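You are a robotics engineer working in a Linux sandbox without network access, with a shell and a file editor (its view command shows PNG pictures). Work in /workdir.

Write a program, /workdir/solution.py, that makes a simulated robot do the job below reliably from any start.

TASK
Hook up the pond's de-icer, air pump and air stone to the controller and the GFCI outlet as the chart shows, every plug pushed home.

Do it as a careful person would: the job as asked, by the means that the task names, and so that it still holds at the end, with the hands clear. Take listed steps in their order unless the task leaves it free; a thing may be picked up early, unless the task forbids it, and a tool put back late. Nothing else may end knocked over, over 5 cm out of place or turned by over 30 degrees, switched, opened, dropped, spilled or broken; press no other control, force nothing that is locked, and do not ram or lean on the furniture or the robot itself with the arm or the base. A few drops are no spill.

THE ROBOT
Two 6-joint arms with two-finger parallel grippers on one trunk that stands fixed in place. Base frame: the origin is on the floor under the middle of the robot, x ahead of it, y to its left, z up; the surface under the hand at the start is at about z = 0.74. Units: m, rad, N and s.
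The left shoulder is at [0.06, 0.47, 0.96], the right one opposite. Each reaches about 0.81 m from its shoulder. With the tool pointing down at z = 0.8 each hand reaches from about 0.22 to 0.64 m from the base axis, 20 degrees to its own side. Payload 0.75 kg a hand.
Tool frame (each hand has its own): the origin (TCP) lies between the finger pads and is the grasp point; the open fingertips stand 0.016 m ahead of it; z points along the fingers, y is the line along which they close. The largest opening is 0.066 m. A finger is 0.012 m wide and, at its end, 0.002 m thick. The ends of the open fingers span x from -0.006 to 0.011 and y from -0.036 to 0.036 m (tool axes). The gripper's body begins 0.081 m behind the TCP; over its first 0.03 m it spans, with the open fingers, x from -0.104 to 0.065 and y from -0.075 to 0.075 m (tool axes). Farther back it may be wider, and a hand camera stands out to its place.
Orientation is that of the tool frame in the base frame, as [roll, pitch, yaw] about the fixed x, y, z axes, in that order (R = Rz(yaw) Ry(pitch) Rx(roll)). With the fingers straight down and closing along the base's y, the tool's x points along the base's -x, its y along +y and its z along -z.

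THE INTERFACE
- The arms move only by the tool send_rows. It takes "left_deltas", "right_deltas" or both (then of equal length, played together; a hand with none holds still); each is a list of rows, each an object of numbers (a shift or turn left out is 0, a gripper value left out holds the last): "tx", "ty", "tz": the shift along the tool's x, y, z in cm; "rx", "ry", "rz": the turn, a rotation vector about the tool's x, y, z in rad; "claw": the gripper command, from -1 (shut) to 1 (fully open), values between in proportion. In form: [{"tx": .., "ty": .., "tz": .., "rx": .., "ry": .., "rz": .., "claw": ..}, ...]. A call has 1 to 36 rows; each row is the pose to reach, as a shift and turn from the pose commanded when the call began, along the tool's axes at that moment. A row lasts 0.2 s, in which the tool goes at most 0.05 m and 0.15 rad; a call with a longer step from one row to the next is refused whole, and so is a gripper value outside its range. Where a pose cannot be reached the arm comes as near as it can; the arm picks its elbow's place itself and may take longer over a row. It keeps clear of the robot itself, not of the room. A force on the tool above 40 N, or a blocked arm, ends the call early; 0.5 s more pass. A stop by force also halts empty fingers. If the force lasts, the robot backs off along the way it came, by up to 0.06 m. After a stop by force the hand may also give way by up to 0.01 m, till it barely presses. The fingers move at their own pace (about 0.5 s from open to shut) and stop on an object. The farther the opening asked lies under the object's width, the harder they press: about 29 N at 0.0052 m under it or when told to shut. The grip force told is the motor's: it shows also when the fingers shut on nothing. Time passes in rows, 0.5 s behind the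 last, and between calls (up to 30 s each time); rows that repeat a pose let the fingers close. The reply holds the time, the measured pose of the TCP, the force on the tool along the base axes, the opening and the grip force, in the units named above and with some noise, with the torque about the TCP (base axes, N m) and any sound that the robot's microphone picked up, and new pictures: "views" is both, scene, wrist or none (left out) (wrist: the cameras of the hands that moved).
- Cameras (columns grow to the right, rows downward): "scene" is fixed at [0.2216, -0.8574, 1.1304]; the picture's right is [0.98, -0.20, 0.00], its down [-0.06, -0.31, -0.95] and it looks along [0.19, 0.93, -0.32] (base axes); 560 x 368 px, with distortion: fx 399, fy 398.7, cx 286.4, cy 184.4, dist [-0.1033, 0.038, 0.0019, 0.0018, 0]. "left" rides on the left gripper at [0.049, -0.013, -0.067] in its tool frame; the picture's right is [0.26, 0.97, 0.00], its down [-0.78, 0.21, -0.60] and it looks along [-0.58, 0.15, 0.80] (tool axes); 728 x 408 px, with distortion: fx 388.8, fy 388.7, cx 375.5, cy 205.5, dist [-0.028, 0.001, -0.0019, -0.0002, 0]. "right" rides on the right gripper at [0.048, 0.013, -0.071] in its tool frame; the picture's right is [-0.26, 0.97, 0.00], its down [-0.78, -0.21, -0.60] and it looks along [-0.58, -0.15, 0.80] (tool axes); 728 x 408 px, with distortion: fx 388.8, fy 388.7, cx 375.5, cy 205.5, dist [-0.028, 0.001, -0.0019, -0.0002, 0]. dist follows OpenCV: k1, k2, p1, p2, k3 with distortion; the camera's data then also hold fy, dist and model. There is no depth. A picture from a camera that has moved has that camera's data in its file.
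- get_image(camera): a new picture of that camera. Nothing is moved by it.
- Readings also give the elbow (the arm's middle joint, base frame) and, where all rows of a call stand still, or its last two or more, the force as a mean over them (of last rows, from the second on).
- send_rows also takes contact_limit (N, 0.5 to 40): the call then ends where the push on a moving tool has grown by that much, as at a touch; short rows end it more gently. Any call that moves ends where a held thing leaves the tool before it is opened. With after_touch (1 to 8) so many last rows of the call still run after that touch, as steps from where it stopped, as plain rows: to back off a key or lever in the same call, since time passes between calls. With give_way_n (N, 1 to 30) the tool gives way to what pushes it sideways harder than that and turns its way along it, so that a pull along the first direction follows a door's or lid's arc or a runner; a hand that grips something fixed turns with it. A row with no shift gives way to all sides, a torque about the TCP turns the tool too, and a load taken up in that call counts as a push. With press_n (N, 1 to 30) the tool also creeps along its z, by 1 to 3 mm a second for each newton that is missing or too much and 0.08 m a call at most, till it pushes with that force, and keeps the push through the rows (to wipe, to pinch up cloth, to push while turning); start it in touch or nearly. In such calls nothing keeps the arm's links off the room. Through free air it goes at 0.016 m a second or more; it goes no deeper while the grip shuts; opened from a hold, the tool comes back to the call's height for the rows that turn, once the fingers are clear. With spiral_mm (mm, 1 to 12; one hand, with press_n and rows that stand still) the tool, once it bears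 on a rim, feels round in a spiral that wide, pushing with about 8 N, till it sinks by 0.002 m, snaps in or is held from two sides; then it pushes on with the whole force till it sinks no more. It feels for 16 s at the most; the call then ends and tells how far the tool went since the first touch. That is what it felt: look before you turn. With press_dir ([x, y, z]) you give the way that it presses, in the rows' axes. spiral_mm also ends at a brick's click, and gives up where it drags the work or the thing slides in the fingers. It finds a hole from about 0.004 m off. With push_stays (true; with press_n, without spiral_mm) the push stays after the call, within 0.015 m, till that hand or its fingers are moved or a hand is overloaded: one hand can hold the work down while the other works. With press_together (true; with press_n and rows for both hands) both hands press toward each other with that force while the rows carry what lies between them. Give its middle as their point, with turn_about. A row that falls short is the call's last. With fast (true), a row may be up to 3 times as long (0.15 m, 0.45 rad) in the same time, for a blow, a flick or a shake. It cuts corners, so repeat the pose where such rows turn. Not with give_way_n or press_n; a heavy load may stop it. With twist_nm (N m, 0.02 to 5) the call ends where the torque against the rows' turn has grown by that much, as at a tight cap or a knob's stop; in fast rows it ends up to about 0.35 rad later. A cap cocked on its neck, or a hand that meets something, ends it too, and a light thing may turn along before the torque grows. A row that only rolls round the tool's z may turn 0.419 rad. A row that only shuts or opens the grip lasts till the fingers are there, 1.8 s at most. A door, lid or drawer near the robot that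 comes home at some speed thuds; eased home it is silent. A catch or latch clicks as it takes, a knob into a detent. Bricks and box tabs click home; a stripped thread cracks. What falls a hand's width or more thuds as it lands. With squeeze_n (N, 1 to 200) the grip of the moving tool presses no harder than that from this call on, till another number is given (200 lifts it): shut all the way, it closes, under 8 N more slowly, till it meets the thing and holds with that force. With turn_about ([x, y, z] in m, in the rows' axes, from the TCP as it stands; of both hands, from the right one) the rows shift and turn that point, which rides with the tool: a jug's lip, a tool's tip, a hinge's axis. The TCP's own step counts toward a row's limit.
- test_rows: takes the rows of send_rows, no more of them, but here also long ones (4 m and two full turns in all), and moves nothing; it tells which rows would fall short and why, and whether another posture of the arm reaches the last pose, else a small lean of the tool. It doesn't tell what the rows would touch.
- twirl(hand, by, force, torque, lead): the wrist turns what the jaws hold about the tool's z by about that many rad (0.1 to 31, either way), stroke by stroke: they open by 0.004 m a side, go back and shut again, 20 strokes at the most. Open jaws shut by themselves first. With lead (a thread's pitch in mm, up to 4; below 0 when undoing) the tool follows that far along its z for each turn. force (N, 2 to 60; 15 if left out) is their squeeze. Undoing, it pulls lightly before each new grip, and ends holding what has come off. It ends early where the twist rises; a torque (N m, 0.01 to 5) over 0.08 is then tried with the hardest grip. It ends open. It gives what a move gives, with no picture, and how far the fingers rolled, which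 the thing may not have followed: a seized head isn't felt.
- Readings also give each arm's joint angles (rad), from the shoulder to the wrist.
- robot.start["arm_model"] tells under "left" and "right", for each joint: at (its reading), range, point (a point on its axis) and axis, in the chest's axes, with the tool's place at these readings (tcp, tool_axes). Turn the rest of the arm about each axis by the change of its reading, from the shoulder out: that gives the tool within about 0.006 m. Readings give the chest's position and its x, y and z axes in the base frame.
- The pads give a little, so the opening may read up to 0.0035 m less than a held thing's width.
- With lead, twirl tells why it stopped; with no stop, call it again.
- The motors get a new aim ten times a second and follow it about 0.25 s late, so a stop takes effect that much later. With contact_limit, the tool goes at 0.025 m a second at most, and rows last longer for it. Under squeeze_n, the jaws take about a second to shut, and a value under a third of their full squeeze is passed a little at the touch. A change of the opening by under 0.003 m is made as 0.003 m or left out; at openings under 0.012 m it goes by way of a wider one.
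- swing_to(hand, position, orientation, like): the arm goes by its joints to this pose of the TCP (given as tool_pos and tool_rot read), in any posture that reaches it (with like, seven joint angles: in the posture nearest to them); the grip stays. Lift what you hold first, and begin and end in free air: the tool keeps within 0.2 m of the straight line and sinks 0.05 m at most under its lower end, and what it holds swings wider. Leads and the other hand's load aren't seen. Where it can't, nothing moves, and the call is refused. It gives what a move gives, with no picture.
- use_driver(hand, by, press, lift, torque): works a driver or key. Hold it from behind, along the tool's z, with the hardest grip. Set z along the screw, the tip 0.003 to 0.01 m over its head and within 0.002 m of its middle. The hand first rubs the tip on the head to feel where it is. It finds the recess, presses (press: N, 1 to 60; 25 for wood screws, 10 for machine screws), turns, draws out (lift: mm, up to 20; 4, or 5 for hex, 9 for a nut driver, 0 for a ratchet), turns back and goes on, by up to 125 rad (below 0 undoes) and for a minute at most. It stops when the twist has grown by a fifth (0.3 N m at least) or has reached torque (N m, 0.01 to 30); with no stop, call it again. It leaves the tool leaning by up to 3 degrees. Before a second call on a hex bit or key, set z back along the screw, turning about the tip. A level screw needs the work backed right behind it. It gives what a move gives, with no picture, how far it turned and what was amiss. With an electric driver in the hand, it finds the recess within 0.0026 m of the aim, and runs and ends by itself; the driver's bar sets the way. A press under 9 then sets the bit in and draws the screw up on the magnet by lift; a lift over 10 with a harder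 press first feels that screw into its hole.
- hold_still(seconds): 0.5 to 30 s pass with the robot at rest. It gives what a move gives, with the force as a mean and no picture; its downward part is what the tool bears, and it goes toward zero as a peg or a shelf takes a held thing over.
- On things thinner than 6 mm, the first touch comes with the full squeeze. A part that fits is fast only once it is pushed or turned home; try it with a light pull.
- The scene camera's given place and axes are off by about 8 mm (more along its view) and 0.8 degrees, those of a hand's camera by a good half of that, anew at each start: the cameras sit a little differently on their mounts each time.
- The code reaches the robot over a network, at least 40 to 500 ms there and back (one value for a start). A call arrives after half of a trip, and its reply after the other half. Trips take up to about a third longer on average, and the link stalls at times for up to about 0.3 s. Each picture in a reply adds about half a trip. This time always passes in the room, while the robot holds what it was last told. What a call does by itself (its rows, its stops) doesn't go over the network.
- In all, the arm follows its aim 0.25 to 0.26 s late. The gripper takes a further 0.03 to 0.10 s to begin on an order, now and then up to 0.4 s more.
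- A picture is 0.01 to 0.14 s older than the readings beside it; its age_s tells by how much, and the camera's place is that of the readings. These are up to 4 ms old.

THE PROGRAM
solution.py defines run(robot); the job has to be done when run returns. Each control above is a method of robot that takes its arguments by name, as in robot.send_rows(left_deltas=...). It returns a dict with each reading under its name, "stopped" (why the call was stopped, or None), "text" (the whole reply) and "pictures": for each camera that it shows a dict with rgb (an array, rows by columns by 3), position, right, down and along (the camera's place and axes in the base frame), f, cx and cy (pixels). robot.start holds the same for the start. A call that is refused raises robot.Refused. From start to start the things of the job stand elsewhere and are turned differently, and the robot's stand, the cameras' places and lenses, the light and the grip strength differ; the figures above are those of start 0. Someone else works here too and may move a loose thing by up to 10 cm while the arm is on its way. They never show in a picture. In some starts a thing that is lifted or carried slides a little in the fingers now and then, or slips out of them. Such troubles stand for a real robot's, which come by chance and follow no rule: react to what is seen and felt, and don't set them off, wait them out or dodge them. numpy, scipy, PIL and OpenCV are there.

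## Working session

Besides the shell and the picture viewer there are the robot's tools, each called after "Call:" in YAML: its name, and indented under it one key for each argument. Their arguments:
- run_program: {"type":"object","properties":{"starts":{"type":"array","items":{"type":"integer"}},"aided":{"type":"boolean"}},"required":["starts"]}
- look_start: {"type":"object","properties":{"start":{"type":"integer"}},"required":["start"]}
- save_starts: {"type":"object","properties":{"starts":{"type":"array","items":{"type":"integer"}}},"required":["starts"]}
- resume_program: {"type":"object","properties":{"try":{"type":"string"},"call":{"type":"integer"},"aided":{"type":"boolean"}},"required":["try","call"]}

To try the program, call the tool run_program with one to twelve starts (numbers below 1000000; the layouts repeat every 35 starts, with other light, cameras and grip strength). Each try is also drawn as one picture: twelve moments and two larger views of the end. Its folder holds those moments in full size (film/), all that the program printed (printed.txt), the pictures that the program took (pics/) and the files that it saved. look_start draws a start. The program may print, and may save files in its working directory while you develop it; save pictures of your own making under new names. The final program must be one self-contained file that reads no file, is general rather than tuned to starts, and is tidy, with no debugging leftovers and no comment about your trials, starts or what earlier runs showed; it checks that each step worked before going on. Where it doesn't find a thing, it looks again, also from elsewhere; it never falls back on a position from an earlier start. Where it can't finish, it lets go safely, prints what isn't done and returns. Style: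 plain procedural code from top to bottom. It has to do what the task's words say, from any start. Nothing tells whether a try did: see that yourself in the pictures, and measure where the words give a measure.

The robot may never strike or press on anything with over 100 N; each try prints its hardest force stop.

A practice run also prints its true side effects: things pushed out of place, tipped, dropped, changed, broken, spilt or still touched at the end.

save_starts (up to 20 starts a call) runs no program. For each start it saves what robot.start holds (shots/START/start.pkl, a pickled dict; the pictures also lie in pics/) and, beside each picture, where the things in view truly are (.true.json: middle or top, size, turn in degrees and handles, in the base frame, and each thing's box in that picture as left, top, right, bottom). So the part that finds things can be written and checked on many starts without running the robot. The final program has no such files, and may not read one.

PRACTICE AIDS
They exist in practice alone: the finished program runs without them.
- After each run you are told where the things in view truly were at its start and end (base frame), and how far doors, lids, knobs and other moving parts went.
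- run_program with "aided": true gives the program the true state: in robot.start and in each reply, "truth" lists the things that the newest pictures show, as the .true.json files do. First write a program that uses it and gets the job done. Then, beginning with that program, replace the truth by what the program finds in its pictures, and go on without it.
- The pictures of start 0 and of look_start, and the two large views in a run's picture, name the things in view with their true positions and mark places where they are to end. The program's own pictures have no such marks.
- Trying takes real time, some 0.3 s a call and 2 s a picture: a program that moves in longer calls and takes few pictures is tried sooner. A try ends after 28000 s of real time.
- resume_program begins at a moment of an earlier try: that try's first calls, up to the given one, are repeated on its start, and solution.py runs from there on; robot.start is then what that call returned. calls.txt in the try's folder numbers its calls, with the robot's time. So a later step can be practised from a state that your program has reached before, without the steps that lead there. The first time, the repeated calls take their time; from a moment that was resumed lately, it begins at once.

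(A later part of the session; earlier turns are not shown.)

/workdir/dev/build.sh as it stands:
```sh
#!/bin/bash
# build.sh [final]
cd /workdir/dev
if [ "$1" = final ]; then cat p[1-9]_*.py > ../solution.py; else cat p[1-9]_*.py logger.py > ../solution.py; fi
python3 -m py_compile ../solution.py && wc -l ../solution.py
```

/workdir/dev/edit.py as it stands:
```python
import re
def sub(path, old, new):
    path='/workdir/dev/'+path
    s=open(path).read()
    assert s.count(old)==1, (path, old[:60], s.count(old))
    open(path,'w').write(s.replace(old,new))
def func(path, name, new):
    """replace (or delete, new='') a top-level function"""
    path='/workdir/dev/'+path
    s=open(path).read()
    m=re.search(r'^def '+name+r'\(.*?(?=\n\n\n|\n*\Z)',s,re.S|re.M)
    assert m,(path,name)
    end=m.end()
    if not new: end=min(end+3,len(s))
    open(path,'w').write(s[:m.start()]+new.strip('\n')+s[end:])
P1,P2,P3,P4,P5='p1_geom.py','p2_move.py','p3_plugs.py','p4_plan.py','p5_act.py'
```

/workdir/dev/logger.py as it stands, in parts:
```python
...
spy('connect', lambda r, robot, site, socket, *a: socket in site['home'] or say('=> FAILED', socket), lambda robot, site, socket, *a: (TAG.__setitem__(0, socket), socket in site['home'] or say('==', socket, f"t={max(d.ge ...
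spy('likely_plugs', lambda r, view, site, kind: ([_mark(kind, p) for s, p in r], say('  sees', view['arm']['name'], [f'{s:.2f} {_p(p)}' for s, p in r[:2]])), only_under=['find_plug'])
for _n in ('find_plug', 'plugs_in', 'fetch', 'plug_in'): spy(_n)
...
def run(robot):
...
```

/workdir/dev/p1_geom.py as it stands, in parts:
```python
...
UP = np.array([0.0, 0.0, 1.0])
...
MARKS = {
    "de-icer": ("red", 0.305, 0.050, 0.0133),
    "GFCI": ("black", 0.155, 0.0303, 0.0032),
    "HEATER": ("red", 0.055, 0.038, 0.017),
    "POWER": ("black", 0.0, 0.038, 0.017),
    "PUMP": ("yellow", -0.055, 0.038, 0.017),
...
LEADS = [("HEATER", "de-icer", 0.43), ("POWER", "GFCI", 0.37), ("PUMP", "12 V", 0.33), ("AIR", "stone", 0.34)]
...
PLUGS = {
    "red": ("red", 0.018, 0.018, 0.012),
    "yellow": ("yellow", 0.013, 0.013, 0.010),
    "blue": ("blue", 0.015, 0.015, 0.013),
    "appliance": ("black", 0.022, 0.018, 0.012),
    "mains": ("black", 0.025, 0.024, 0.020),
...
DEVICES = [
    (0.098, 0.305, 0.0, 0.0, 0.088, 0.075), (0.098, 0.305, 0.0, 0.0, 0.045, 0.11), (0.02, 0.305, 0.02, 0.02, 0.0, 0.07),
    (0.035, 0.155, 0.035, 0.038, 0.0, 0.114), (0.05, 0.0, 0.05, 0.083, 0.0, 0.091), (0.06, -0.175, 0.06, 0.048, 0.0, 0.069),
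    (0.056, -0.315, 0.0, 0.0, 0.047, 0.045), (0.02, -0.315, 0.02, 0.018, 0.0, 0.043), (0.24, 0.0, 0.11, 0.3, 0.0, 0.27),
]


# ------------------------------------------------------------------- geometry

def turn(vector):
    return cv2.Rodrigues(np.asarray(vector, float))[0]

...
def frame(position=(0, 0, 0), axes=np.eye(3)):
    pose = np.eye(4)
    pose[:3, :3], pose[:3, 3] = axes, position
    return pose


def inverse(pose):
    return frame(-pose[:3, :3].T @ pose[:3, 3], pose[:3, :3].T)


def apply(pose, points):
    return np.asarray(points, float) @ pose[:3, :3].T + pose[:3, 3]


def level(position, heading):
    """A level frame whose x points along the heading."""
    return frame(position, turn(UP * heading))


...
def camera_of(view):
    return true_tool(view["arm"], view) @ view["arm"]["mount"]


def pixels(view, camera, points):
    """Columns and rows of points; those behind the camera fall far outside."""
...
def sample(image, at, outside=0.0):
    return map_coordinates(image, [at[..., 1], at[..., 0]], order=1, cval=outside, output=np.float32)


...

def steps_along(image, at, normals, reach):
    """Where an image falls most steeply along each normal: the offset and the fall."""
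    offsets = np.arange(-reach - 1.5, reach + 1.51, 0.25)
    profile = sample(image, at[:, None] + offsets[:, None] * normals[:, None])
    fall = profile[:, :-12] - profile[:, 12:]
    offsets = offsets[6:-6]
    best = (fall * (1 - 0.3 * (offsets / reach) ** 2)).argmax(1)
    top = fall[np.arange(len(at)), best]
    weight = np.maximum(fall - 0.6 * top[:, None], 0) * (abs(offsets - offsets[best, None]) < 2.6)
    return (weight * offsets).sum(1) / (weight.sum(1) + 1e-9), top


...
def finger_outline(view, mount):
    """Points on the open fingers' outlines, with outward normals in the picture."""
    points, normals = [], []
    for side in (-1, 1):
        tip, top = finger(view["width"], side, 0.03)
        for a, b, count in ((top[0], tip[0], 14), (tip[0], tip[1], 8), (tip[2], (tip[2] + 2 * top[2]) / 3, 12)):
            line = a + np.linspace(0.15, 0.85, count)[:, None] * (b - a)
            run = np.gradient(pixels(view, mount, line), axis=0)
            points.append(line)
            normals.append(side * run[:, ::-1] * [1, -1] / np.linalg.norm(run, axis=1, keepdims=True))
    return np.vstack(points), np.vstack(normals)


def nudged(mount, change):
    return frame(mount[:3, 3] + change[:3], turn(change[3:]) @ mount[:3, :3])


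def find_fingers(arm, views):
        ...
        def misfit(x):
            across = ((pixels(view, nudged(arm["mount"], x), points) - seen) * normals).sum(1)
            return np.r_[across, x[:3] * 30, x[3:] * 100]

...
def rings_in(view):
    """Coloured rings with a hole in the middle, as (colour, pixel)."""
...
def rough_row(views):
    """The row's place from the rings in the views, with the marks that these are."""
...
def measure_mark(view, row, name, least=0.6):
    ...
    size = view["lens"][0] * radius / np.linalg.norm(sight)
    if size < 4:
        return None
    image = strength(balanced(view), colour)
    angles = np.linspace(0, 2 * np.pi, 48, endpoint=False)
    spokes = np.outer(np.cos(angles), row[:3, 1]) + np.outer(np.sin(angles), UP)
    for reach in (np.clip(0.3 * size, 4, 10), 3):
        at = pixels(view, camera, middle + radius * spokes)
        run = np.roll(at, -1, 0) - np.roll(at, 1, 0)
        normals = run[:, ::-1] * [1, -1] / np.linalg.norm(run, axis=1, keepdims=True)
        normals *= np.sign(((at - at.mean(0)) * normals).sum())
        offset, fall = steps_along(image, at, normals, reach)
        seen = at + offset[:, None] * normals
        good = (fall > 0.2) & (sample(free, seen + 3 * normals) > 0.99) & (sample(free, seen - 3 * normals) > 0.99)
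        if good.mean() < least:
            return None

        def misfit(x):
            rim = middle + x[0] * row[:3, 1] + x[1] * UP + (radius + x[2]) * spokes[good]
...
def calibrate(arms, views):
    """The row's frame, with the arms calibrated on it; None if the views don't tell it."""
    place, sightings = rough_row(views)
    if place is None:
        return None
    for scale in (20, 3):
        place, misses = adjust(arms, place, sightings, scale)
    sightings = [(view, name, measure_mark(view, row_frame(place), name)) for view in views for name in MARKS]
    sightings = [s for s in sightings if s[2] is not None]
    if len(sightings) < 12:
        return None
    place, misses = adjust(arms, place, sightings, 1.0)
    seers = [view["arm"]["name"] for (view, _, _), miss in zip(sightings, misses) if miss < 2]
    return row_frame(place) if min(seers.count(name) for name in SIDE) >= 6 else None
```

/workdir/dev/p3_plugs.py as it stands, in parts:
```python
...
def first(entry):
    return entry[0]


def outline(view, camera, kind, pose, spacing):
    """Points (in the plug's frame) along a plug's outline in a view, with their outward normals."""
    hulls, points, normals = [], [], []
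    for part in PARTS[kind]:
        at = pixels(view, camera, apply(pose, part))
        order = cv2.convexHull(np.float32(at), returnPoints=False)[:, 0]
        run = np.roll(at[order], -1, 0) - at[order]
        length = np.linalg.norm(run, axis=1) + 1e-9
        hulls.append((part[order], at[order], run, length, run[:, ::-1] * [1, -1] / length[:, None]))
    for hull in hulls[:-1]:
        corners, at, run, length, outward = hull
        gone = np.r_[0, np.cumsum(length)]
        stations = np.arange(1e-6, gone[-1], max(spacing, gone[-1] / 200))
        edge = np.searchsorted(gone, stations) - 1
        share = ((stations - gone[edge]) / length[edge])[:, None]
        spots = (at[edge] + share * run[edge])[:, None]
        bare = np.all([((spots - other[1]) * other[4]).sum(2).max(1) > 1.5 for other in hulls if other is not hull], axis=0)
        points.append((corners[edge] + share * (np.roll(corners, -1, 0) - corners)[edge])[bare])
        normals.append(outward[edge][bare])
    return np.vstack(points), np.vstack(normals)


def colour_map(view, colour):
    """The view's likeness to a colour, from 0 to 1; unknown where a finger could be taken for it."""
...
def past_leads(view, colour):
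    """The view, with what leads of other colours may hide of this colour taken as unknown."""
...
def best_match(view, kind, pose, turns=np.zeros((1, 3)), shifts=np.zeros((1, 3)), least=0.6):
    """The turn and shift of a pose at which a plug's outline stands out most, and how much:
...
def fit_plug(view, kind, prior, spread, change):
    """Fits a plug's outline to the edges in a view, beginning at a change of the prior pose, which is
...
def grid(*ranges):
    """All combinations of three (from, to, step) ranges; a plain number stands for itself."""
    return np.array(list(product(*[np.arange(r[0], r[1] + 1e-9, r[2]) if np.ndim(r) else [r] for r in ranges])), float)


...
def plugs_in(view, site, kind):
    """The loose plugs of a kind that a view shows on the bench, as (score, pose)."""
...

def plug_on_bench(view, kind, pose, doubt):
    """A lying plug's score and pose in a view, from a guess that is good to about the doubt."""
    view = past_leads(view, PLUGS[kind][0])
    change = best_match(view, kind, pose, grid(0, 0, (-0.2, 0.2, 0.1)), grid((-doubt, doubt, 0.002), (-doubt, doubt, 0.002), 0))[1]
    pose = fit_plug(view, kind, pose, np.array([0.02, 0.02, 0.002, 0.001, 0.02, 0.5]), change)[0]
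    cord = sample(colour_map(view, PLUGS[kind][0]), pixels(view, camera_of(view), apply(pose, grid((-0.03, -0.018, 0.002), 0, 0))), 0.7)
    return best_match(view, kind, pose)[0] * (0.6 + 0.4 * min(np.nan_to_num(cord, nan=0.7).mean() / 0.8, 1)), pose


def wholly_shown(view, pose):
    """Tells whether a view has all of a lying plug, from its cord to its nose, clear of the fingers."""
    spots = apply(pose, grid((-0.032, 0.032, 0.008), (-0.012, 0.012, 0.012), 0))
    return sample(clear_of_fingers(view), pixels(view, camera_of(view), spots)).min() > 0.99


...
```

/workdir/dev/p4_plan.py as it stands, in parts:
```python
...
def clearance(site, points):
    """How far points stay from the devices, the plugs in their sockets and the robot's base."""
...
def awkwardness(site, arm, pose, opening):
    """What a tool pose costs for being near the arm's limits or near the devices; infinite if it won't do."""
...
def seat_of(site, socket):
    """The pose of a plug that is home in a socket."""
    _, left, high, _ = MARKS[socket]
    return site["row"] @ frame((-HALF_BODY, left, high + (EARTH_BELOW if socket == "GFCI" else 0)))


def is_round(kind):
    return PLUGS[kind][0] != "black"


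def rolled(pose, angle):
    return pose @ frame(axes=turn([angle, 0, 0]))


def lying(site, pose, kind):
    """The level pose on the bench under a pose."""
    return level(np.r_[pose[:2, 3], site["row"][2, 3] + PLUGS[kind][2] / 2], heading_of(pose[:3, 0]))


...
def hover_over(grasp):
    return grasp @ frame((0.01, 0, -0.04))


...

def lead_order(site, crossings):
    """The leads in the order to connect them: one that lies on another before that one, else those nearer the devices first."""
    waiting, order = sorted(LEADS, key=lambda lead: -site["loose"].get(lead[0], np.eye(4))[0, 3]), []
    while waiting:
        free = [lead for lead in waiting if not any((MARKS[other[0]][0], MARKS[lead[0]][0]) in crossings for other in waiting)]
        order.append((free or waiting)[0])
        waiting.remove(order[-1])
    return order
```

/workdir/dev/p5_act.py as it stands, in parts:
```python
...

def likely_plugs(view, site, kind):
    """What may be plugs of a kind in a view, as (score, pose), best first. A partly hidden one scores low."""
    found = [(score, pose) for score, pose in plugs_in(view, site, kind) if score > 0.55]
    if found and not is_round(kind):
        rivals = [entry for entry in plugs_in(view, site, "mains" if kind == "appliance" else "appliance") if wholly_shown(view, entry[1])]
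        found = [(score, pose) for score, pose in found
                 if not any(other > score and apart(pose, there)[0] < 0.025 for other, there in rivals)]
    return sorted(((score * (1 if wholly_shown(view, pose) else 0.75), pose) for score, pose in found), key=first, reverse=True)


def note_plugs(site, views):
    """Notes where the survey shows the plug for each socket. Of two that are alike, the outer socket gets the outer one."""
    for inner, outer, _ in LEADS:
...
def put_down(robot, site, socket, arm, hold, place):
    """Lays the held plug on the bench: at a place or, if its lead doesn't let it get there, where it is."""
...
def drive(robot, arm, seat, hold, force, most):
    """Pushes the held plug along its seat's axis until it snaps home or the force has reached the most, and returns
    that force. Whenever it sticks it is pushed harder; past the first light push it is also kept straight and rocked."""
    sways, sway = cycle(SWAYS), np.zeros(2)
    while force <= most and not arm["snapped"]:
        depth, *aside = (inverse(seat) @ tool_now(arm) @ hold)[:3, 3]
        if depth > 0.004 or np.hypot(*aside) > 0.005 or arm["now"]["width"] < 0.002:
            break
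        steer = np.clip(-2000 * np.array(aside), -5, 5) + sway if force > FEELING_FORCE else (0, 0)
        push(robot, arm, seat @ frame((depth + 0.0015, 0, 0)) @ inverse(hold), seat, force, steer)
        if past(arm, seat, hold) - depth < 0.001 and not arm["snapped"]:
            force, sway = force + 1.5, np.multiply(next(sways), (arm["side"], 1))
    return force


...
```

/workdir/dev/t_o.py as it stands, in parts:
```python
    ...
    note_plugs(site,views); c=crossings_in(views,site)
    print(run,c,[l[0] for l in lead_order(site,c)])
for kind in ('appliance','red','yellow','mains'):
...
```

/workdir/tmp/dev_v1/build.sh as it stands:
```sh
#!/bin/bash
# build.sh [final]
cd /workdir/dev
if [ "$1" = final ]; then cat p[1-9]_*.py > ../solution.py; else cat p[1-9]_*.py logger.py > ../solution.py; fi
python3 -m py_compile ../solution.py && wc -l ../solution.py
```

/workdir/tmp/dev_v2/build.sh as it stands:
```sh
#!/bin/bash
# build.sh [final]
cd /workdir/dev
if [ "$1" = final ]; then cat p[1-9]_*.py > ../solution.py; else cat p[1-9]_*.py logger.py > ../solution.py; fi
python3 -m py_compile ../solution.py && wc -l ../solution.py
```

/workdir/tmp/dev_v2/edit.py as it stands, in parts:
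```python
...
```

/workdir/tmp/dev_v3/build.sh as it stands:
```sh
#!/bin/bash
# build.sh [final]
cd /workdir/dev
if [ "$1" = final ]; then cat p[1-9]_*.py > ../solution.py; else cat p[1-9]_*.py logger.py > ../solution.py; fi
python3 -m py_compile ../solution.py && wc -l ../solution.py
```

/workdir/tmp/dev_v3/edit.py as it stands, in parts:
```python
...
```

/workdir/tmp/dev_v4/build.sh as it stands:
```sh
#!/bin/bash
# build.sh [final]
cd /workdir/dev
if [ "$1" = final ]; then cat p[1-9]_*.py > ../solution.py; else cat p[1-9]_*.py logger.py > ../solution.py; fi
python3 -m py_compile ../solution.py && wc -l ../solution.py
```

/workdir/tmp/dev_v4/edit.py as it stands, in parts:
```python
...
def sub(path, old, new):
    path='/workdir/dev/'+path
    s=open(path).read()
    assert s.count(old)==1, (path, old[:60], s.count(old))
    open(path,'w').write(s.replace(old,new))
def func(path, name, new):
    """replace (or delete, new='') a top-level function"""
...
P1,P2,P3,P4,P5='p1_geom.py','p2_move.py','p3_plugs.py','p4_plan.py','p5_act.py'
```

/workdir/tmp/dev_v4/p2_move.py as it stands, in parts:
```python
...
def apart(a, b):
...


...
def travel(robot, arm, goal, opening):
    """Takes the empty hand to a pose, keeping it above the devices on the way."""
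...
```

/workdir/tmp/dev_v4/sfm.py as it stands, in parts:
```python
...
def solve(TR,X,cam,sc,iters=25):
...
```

```bash
cd /workdir; python3 - <<'E'
import sys; sys.path.insert(0,'/workdir/dev')
from edit import *
sub(P1,"""            run = np.gradient(pixels(view, mount, line), axis=0)
            points.append(line)
            normals.append(side * run[:, ::-1] * [1, -1] / np.linalg.norm(run, axis=1, keepdims=True))""",
"""            points.append(line)
            normals.append(side * across(np.gradient(pixels(view, mount, line), axis=0)))""")
sub(P1,"""        run = np.roll(at, -1, 0) - np.roll(at, 1, 0)
        normals = run[:, ::-1] * [1, -1] / np.linalg.norm(run, axis=1, keepdims=True)
""","""        normals = across(np.roll(at, -1, 0) - np.roll(at, 1, 0))
""")
sub(P1,'''def steps_along(''','''def across(strokes):
    """Unit normals to strokes in a picture."""
    return strokes[:, ::-1] * [1, -1] / (np.linalg.norm(strokes, axis=1, keepdims=True) + 1e-9)


def steps_along(''')
sub(P1,"""            across = ((pixels(view, nudged(arm["mount"], x), points) - seen) * normals).sum(1)
            return np.r_[across, x[:3] * 30, x[3:] * 100]""","""            misses = ((pixels(view, nudged(arm["mount"], x), points) - seen) * normals).sum(1)
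            return np.r_[misses, x[:3] * 30, x[3:] * 100]""")
s=open('/workdir/dev/'+P1).read()
import re
m=re.search(r'def rough_row.*?(?=\n\n\n)',s,re.S); print(m.group(0))
m=re.search(r'def rings_in.*?(?=\n\n\n)',s,re.S); print(m.group(0))
E
awk 'length>120{print FILENAME":"FNR": "$0}' dev/p[1-5]_*.py
```

```text
def rough_row(views):
    """The row's place from the rings in the views, with the marks that these are."""
    rings = [(view, colour, at) for view in views for colour, at in rings_in(view)]
    if len(rings) < 4:
        return None, []
    grid = np.stack(np.meshgrid(np.arange(0.40, 0.68, 0.01), np.arange(-0.3, 0.35, 0.01), [0.74],
                                np.arange(-0.3, 0.31, 0.05)), -1).reshape(-1, 4)
    leftward = np.stack([-np.sin(grid[:, 3]), np.cos(grid[:, 3]), 0 * grid[:, 3]], -1)
    misses = []
    for view, colour, at in rings:
        camera = camera_of(view)
        misses.append({name: np.linalg.norm(pixels(view, camera, grid[:, :3] + leftward * left + UP * high) - at, axis=1)
                       for name, (kind, left, high, _) in MARKS.items() if kind == colour})
    best = sum(np.minimum(np.min(list(miss.values()), axis=0), 90) ** 2 for miss in misses).argmin()
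    named = [min(miss, key=lambda name: miss[name][best]) for miss in misses]
    return grid[best], [(view, name, at) for (view, _, at), name, miss in zip(rings, named, misses) if miss[name][best] < 90]
def rings_in(view):
    """Coloured rings with a hole in the middle, as (colour, pixel)."""
    image, found = balanced(view), []
    for colour in ("red", "yellow", "blue"):
        mask = np.uint8(likeness(image, colour) > 0.55)
        outlines, family = cv2.findContours(mask, cv2.RETR_CCOMP, cv2.CHAIN_APPROX_NONE)
        for hole, links in zip(outlines, family[0] if outlines else []):
            if links[3] < 0 or len(hole) < 8 or cv2.contourArea(outlines[links[3]]) < 120:
                continue
            rim = outlines[links[3]]
            middle, sizes, _ = cv2.fitEllipse(rim)
            area = cv2.contourArea(rim)
            if (abs(area / (np.pi / 4 * sizes[0] * sizes[1]) - 1) < 0.06
                    and 0.025 < cv2.contourArea(hole) / area < 0.4
                    and np.linalg.norm(hole[:, 0].mean(0) - middle) < 0.12 * max(sizes)):
                found.append((colour, hole[:, 0].mean(0)))
    return found
dev/p1_geom.py:72:     (0.035, 0.155, 0.035, 0.038, 0.0, 0.114), (0.05, 0.0, 0.05, 0.083, 0.0, 0.091), (0.06, -0.175, 0.06, 0.048, 0.0, 0.069),
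dev/p1_geom.py:217:     weights = {"red": (1.0, -0.7, -0.3), "yellow": (0.5, 0.5, -1.0), "blue": (-0.9, 0.0, 0.9), "black": (-1.9, -0.1, 0.9)}
dev/p1_geom.py:364:         misses.append({name: np.linalg.norm(pixels(view, camera, grid[:, :3] + leftward * left + UP * high) - at, axis=1)
dev/p1_geom.py:368:     return grid[best], [(view, name, at) for (view, _, at), name, miss in zip(rings, named, misses) if miss[name][best] < 90]
dev/p3_plugs.py:15:     cores = product((back + radius, front - radius), (radius - width / 2, width / 2 - radius), (radius - height / 2, height / 2 - radius))
dev/p3_plugs.py:54:         bare = np.all([((spots - other[1]) * other[4]).sum(2).max(1) > 1.5 for other in hulls if other is not hull], axis=0)
dev/p3_plugs.py:118:             step = np.linalg.solve(slopes.T * weight @ slopes + np.eye(6), slopes.T @ (weight * offset) - change / spread)
dev/p3_plugs.py:153:         found.append(max((plug_on_bench(view, kind, pose @ level((0, 0, 0), flip), 0.004) for flip in (0, np.pi)), key=first))
dev/p3_plugs.py:154:     return [(score, pose) for score, pose in sorted(found, key=first, reverse=True) if clearance(site, pose[None, :3, 3])[0] > 0.003]
dev/p3_plugs.py:160:     change = best_match(view, kind, pose, grid(0, 0, (-0.2, 0.2, 0.1)), grid((-doubt, doubt, 0.002), (-doubt, doubt, 0.002), 0))[1]
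dev/p3_plugs.py:162:     cord = sample(colour_map(view, PLUGS[kind][0]), pixels(view, camera_of(view), apply(pose, grid((-0.03, -0.018, 0.002), 0, 0))), 0.7)
dev/p3_plugs.py:177:     far = best_match(view, kind, prior, grid(0, (-0.6, 0.6, 0.06), 0), grid((-0.014, 0.014, 0.001), 0, (-0.01, 0.006, 0.001)))
dev/p3_plugs.py:182:     return inverse(tool) @ pose if share > 0.45 and max(near[0], far[0]) > 0.6 and abs(along) < 0.018 and over < 0.003 else None
dev/p3_plugs.py:234:                 gaps[upper, lower] = min([gaps[upper, lower]] + sorted(away[other].min() for other in pieces[lower])[1:])
dev/p4_plan.py:19:     plates = [(-0.0013 - 0.39 * up, 0.0085 + 0.27 * up, opening / 2 + 0.002 + 0.443 * up, 0.016 - up) for up in np.arange(0, 0.062, 0.01)]
dev/p4_plan.py:23:                      for x in np.linspace(low, high, int((high - low) / 0.02) + 2) for y in np.linspace(-half, half, int(half / 0.007) + 2)])
dev/p4_plan.py:106:         cost = sum(awkwardness(site, arm, rolled(seat @ frame((-back, 0, 0)), roll) @ inverse(hold), opening) for back in (0, 0.065))
dev/p4_plan.py:184:         options += [(cost + way["cost"] + awkwardness(site, way["arm"], place @ inverse(way["hold"]), 0.035), way, place)
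dev/p4_plan.py:247:     """The leads in the order to connect them: one that lies on another before that one, else those nearer the devices first."""
dev/p4_plan.py:250:         free = [lead for lead in waiting if not any((MARKS[other[0]][0], MARKS[lead[0]][0]) in crossings for other in waiting)]
dev/p5_act.py:9:         rivals = [entry for entry in plugs_in(view, site, "mains" if kind == "appliance" else "appliance") if wholly_shown(view, entry[1])]
dev/p5_act.py:12:     return sorted(((score * (1 if wholly_shown(view, pose) else 0.75), pose) for score, pose in found), key=first, reverse=True)
dev/p5_act.py:16:     """Notes where the survey shows the plug for each socket. Of two that are alike, the outer socket gets the outer one."""
dev/p5_act.py:73:             found = [entry for entry in found if np.linalg.norm(entry[1][:3, 3] - expected) < apart(entry[1], site["loose"][mate])[0]]
dev/p5_act.py:188:     that force. Whenever it sticks it is pushed harder; past the first light push it is also kept straight and rocked."""
dev/p5_act.py:238:         put_down(robot, site, socket, arm, hold, lying(site, waiting @ frame((-0.04, 0, 0)), kind) if place is None else place)
dev/p5_act.py:249:         travel(robot, arm, hover_over(rolled(seat_of(site, socket) @ frame((-back, 0, 0)), roll) @ inverse(hold)), 0.044)
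```

```bash
cd /workdir; cp -r dev tmp/dev_v5pre; python3 - <<'E'
import sys; sys.path.insert(0,'/workdir/dev')
from edit import *
sub(P1,'''    (0.098, 0.305, 0.0, 0.0, 0.088, 0.075), (0.098, 0.305, 0.0, 0.0, 0.045, 0.11), (0.02, 0.305, 0.02, 0.02, 0.0, 0.07),
    (0.035, 0.155, 0.035, 0.038, 0.0, 0.114), (0.05, 0.0, 0.05, 0.083, 0.0, 0.091), (0.06, -0.175, 0.06, 0.048, 0.0, 0.069),
    (0.056, -0.315, 0.0, 0.0, 0.047, 0.045), (0.02, -0.315, 0.02, 0.018, 0.0, 0.043), (0.24, 0.0, 0.11, 0.3, 0.0, 0.27),
''','''    (0.098, 0.305, 0.0, 0.0, 0.088, 0.075),
    (0.098, 0.305, 0.0, 0.0, 0.045, 0.11),
    (0.02, 0.305, 0.02, 0.02, 0.0, 0.07),
    (0.035, 0.155, 0.035, 0.038, 0.0, 0.114),
    (0.05, 0.0, 0.05, 0.083, 0.0, 0.091),
    (0.06, -0.175, 0.06, 0.048, 0.0, 0.069),
    (0.056, -0.315, 0.0, 0.0, 0.047, 0.045),
    (0.02, -0.315, 0.02, 0.018, 0.0, 0.043),
    (0.24, 0.0, 0.11, 0.3, 0.0, 0.27),
''')
sub(P1,'''    weights = {"red": (1.0, -0.7, -0.3), "yellow": (0.5, 0.5, -1.0), "blue": (-0.9, 0.0, 0.9), "black": (-1.9, -0.1, 0.9)}
''','''    weights = {"red": (1, -0.7, -0.3), "yellow": (0.5, 0.5, -1), "blue": (-0.9, 0, 0.9), "black": (-1.9, -0.1, 0.9)}
''')
func(P1,'rough_row','''
def rough_row(views):
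    """The row's place from the rings in the views, with the marks that these are."""
    rings = [(view, colour, at) for view in views for colour, at in rings_in(view)]
    if len(rings) < 4:
        return None, []
    places = np.stack(np.meshgrid(np.arange(0.40, 0.68, 0.01), np.arange(-0.3, 0.35, 0.01), [0.74],
                                  np.arange(-0.3, 0.31, 0.05)), -1).reshape(-1, 4)
    leftward = np.stack([-np.sin(places[:, 3]), np.cos(places[:, 3]), 0 * places[:, 3]], -1)
    marks = {name: places[:, :3] + leftward * left + UP * high for name, (_, left, high, _) in MARKS.items()}
    misses = [{name: np.linalg.norm(pixels(view, camera_of(view), marks[name]) - at, axis=1)
               for name in MARKS if MARKS[name][0] == colour} for view, colour, at in rings]
    best = sum(np.minimum(np.min(list(miss.values()), axis=0), 90) ** 2 for miss in misses).argmin()
    nearest = [min((miss[name][best], name) for name in miss) for miss in misses]
    return places[best], [(view, name, at) for (view, _, at), (miss, name) in zip(rings, nearest) if miss < 90]
''')
sub(P3,'''    cores = product((back + radius, front - radius), (radius - width / 2, width / 2 - radius), (radius - height / 2, height / 2 - radius))
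''','''    y, z = width / 2 - radius, height / 2 - radius
    cores = product((back + radius, front - radius), (-y, y), (-z, z))
''')
sub(P3,'''        run = np.roll(at[order], -1, 0) - at[order]
        length = np.linalg.norm(run, axis=1) + 1e-9
        hulls.append((part[order], at[order], run, length, run[:, ::-1] * [1, -1] / length[:, None]))
    for hull in hulls[:-1]:
        corners, at, run, length, outward = hull
''','''        strokes = np.roll(at[order], -1, 0) - at[order]
        hulls.append((part[order], at[order], strokes, across(strokes)))
    for hull in hulls[:-1]:
        corners, at, strokes, outward = hull
        length = np.linalg.norm(strokes, axis=1) + 1e-9
''')
sub(P3,'''        spots = (at[edge] + share * run[edge])[:, None]
        bare = np.all([((spots - other[1]) * other[4]).sum(2).max(1) > 1.5 for other in hulls if other is not hull], axis=0)
''','''        spots = (at[edge] + share * strokes[edge])[:, None]
        beyond = [((spots - other[1]) * other[3]).sum(2).max(1) for other in hulls if other is not hull]
        bare = np.min(beyond, axis=0) > 1.5
''')
sub(P3,'''            step = np.linalg.solve(slopes.T * weight @ slopes + np.eye(6), slopes.T @ (weight * offset) - change / spread)
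''','''            weighted = slopes.T * weight
            step = np.linalg.solve(weighted @ slopes + np.eye(6), weighted @ offset - change / spread)
''')
sub(P3,'''        found.append(max((plug_on_bench(view, kind, pose @ level((0, 0, 0), flip), 0.004) for flip in (0, np.pi)), key=first))
    return [(score, pose) for score, pose in sorted(found, key=first, reverse=True) if clearance(site, pose[None, :3, 3])[0] > 0.003]
''','''        both_ways = [plug_on_bench(view, kind, pose @ level((0, 0, 0), flip), 0.004) for flip in (0, np.pi)]
        found.append(max(both_ways, key=first))
    return [(score, pose) for score, pose in found if clearance(site, pose[None, :3, 3])[0] > 0.003]
''')
func(P3,'plug_on_bench','''
def plug_on_bench(view, kind, pose, doubt):
    """A lying plug's score and pose in a view, from a guess that is good to about the doubt."""
    colour, span = PLUGS[kind][0], (-doubt, doubt, 0.002)
    view = past_leads(view, colour)
    change = best_match(view, kind, pose, grid(0, 0, (-0.2, 0.2, 0.1)), grid(span, span, 0))[1]
    pose = fit_plug(view, kind, pose, np.array([0.02, 0.02, 0.002, 0.001, 0.02, 0.5]), change)[0]
    behind = pixels(view, camera_of(view), apply(pose, grid((-0.03, -0.018, 0.002), 0, 0)))
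    cord = np.nan_to_num(sample(colour_map(view, colour), behind, 0.7), nan=0.7).mean()
    return best_match(view, kind, pose)[0] * (0.6 + 0.4 * min(cord / 0.8, 1)), pose
''')
sub(P3,'''    far = best_match(view, kind, prior, grid(0, (-0.6, 0.6, 0.06), 0), grid((-0.014, 0.014, 0.001), 0, (-0.01, 0.006, 0.001)))
''','''    far = best_match(view, kind, prior, grid(0, (-0.6, 0.6, 0.06), 0),
                     grid((-0.014, 0.014, 0.001), 0, (-0.01, 0.006, 0.001)))
''')
sub(P3,'''    return inverse(tool) @ pose if share > 0.45 and max(near[0], far[0]) > 0.6 and abs(along) < 0.018 and over < 0.003 else None
''','''    shows = share > 0.45 and max(near[0], far[0]) > 0.6
    return inverse(tool) @ pose if shows and abs(along) < 0.018 and over < 0.003 else None
''')
sub(P3,'''                gaps[upper, lower] = min([gaps[upper, lower]] + sorted(away[other].min() for other in pieces[lower])[1:])
''','''                further = sorted(away[other].min() for other in pieces[lower])[1:]
                gaps[upper, lower] = min([gaps[upper, lower]] + further)
''')
sub(P4,'''    plates = [(-0.0013 - 0.39 * up, 0.0085 + 0.27 * up, opening / 2 + 0.002 + 0.443 * up, 0.016 - up) for up in np.arange(0, 0.062, 0.01)]
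''','''    plates = [(-0.0013 - 0.39 * up, 0.0085 + 0.27 * up, opening / 2 + 0.002 + 0.443 * up, 0.016 - up)
              for up in np.arange(0, 0.062, 0.01)]
''')
sub(P4,'''                     for x in np.linspace(low, high, int((high - low) / 0.02) + 2) for y in np.linspace(-half, half, int(half / 0.007) + 2)])
''','''                     for x in np.linspace(low, high, int((high - low) / 0.02) + 2)
                     for y in np.linspace(-half, half, int(half / 0.007) + 2)])
''')
sub(P4,'''        cost = sum(awkwardness(site, arm, rolled(seat @ frame((-back, 0, 0)), roll) @ inverse(hold), opening) for back in (0, 0.065))
''','''        poses = [rolled(seat @ frame((-back, 0, 0)), roll) @ inverse(hold) for back in (0, 0.065)]
        cost = sum(awkwardness(site, arm, pose, opening) for pose in poses)
''')
sub(P4,'''        options += [(cost + way["cost"] + awkwardness(site, way["arm"], place @ inverse(way["hold"]), 0.035), way, place)
                    for way in grasps]
''','''        for way in grasps:
            laying = awkwardness(site, way["arm"], place @ inverse(way["hold"]), 0.035)
            options.append((cost + way["cost"] + laying, way, place))
''')
func(P4,'lead_order','''
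def lead_order(site, crossings):
    """The order to connect the leads in: one that lies on another before that one, else those by the devices first."""
    waiting, order = sorted(LEADS, key=lambda lead: -site["loose"].get(lead[0], np.eye(4))[0, 3]), []
    while waiting:
        colours = [MARKS[lead[0]][0] for lead in waiting]
        free = [lead for lead, own in zip(waiting, colours) if not any((other, own) in crossings for other in colours)]
        order.append((free or waiting)[0])
        waiting.remove(order[-1])
    return order
''')
func(P5,'likely_plugs','''
def likely_plugs(view, site, kind):
    """What may be plugs of a kind in a view, as (score, pose), best first. A partly hidden one scores low."""
    found = [(score, pose) for score, pose in plugs_in(view, site, kind) if score > 0.55]
    if found and not is_round(kind):
        rivals = plugs_in(view, site, "mains" if kind == "appliance" else "appliance")
        rivals = [(score, pose) for score, pose in rivals if wholly_shown(view, pose)]
        found = [(score, pose) for score, pose in found
                 if not any(other > score and apart(pose, there)[0] < 0.025 for other, there in rivals)]
    found = [(score * (1 if wholly_shown(view, pose) else 0.75), pose) for score, pose in found]
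    return sorted(found, key=first, reverse=True)
''')
sub(P5,'''    """Notes where the survey shows the plug for each socket. Of two that are alike, the outer socket gets the outer one."""''',
'''    """Notes where the survey shows each socket's plug. Of two alike, the outer socket gets the outer one."""''')
sub(P5,'''            found = [entry for entry in found if np.linalg.norm(entry[1][:3, 3] - expected) < apart(entry[1], site["loose"][mate])[0]]
''','''            found = [(score, pose) for score, pose in found
                     if np.linalg.norm(pose[:3, 3] - expected) < apart(pose, site["loose"][mate])[0]]
''')
sub(P5,'''    """Pushes the held plug along its seat's axis until it snaps home or the force has reached the most, and returns
    that force. Whenever it sticks it is pushed harder; past the first light push it is also kept straight and rocked."""''',
'''    """Pushes the held plug along its seat's axis until it snaps home or the force has reached the most, and returns
    that force. Where it sticks it is pushed harder; past the first light push it is also kept straight and rocked."""''')
sub(P5,'''        put_down(robot, site, socket, arm, hold, lying(site, waiting @ frame((-0.04, 0, 0)), kind) if place is None else place)
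''','''        if place is None:
            place = lying(site, waiting @ frame((-0.04, 0, 0)), kind)
        put_down(robot, site, socket, arm, hold, place)
''')
sub(P5,'''        travel(robot, arm, hover_over(rolled(seat_of(site, socket) @ frame((-back, 0, 0)), roll) @ inverse(hold)), 0.044)
''','''        behind = rolled(seat_of(site, socket) @ frame((-back, 0, 0)), roll) @ inverse(hold)
        travel(robot, arm, hover_over(behind), 0.044)
''')
E
dev/build.sh; python3 dev/names.py | grep -vi unused;  awk 'length>120{print FILENAME":"FNR": "$0}' dev/p[1-5]_*.py; OMP_NUM_THREADS=1 timeout 500 python3 dev/t_o.py 2>&1 | head -40; cat dev/t_cal.py | head -20
```

```text
1679 ../solution.py
long lines 0 max 120
014_start1 set() ['PUMP', 'POWER', 'HEATER', 'AIR']
014_start7 {('black', 'red')} ['PUMP', 'POWER', 'HEATER', 'AIR']
014_start9 {('red', 'yellow')} ['POWER', 'AIR', 'HEATER', 'PUMP']
016_start15 set() ['POWER', 'PUMP', 'AIR', 'HEATER']
016_start17 {('red', 'blue')} ['POWER', 'PUMP', 'HEATER', 'AIR']
016_start18 {('blue', 'yellow')} ['AIR', 'PUMP', 'POWER', 'HEATER']
016_start6 {('black', 'red')} ['PUMP', 'AIR', 'POWER', 'HEATER']
016_start8 {('red', 'blue')} ['PUMP', 'POWER', 'HEATER', 'AIR']
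appliance [(0, [np.float64(9.5), np.float64(13.5)]), (15, [np.float64(10.0), np.float64(11.4)]), (30, [np.float64(10.6), np.float64(9.3)])]
red [(0, [np.float64(9.5), np.float64(13.5)]), (15, [np.float64(12.2), np.float64(11.4)]), (30, [np.float64(14.6), np.float64(12.6)])]
yellow [(0, [np.float64(12.1), np.float64(13.5)]), (15, [np.float64(14.3), np.float64(12.2)]), (30, [np.float64(16.2), np.float64(14.1)])]
mains [(0, [np.float64(6.3), np.float64(11.2)]), (15, [np.float64(6.8), np.float64(11.4)]), (30, [np.float64(7.4), np.float64(9.3)])]
014_start4 126 POWER [418.86  56.5 ] -106 direct inf rest 12.4 ('left', 15, array([ 342.51, -108.19]), -63) 0.7s
014_start4 293 AIR TRAPPED [-196.39   10.43] 113
014_start8 478 HEATER TRAPPED [-143.06 -207.06] 162
014_start8 478 HEATER [ 361.73 -158.98] 162 direct inf rest 9.3 ('right', 0, array([296.45,  43.62]), 149) 0.7s
014_start9 456 12 V TRAPPED [-109.86 -313.89] -81
014_start11 596 de-icer TRAPPED [-159.93 -160.2 ] -65
016_start12 169 POWER [425.64  52.46] -119 direct inf rest 10.6 ('left', 10, array([351.31, -54.54]), -77) 0.6s
016_start15 50 POWER [422.75  -2.97] -94 direct inf rest 9.9 ('left', 10, array([ 343.52, -109.72]), -103) 0.7s
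016_start16 50 POWER [497.76  24.88] -94 direct 17.6 rest 15.1 ('left', 10, array([296.39, 117.94]), -130) 0.5s
016_start17 50 POWER [471.53 163.84] -105 direct 16.7 rest 12.1 ('left', 25, array([346.65, 228.67]), -128) 0.4s
016_start17 1128 HEATER TRAPPED [-148.76 -237.82] -74
016_start19 494 HEATER TRAPPED [-156.27 -124.91] -97
016_start4 255 POWER [418.77  56.26] -106 direct inf rest 12.3 ('left', 10, array([ 343.89, -108.92]), -63) 0.6s
016_start8 499 HEATER TRAPPED [ -80.74 -276.71] -131
016_start8 499 HEATER [ 423.46 -229.21] -131 direct inf rest 10.0 ('right', -5, array([ 295.14, -136.18]), -99) 0.7s
016_start8 687 de-icer [ 345.24 -201.81] 11 direct inf rest 50.2 ('right', 0, array([247.69, 114.31]), -64) 0.4s
016_start11 314 HEATER TRAPPED [-144.92  -93.92] -76
import sys,time; sys.path.insert(0,'/workdir/dev')
from view import load, pickle, sheet
from p1_geom import *
np.set_printoptions(precision=2,suppress=True,linewidth=170)
def getviews(run,sel):
    L=load(run); st=pickle.load(open(f"/workdir/shots/{run.split('start')[1]}/start.pkl",'rb'))
    arms=[new_arm(st,n) for n in SIDE]; views=[]
    for i,d in enumerate(L):
        for a in arms:
            if a['name'] in d['pictures'] and sel(i,d):
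                a['now']=readings(d,a['name']); v=new_view(a,d['pictures'][a['name']]); v['i']=i; views.append(v)
    return arms,views
if __name__=='__main__':
  for run in ('004_start0','004_start12'):
    arms,views=getviews(run,lambda i,d:d['tag'][0]=='r')
    t=time.time()
    for a in arms:
        own=[v for v in views if v['arm'] is a]; m0=a['mount'].copy(); print(find_fingers(a,own),(a['mount'][:3,3]-m0[:3,3])*1e3,np.degrees(turn_vector(a['mount'][:3,:3]@m0[:3,:3].T))); find_wood(a,own); print(a['wood'])
    row,S=calibrate(arms,views); print(time.time()-t,row[:3,3]*1e3,np.degrees(turn_vector(row[:3,:3])),len(S))
    for a in arms: print(np.degrees(a['offsets']),a['mount'][:3,3]*1e3)
```

```bash
cd /workdir; rm -rf tmp/dev_v5pre; cp -r dev tmp/dev_v5; dev/build.sh; python3 -c "import ast;ast.parse(open('solution.py').read())"; df -h /workdir | tail -1
```

```text
1679 ../solution.py
/dev/vda        252G  5.1G   77G   7% /
```

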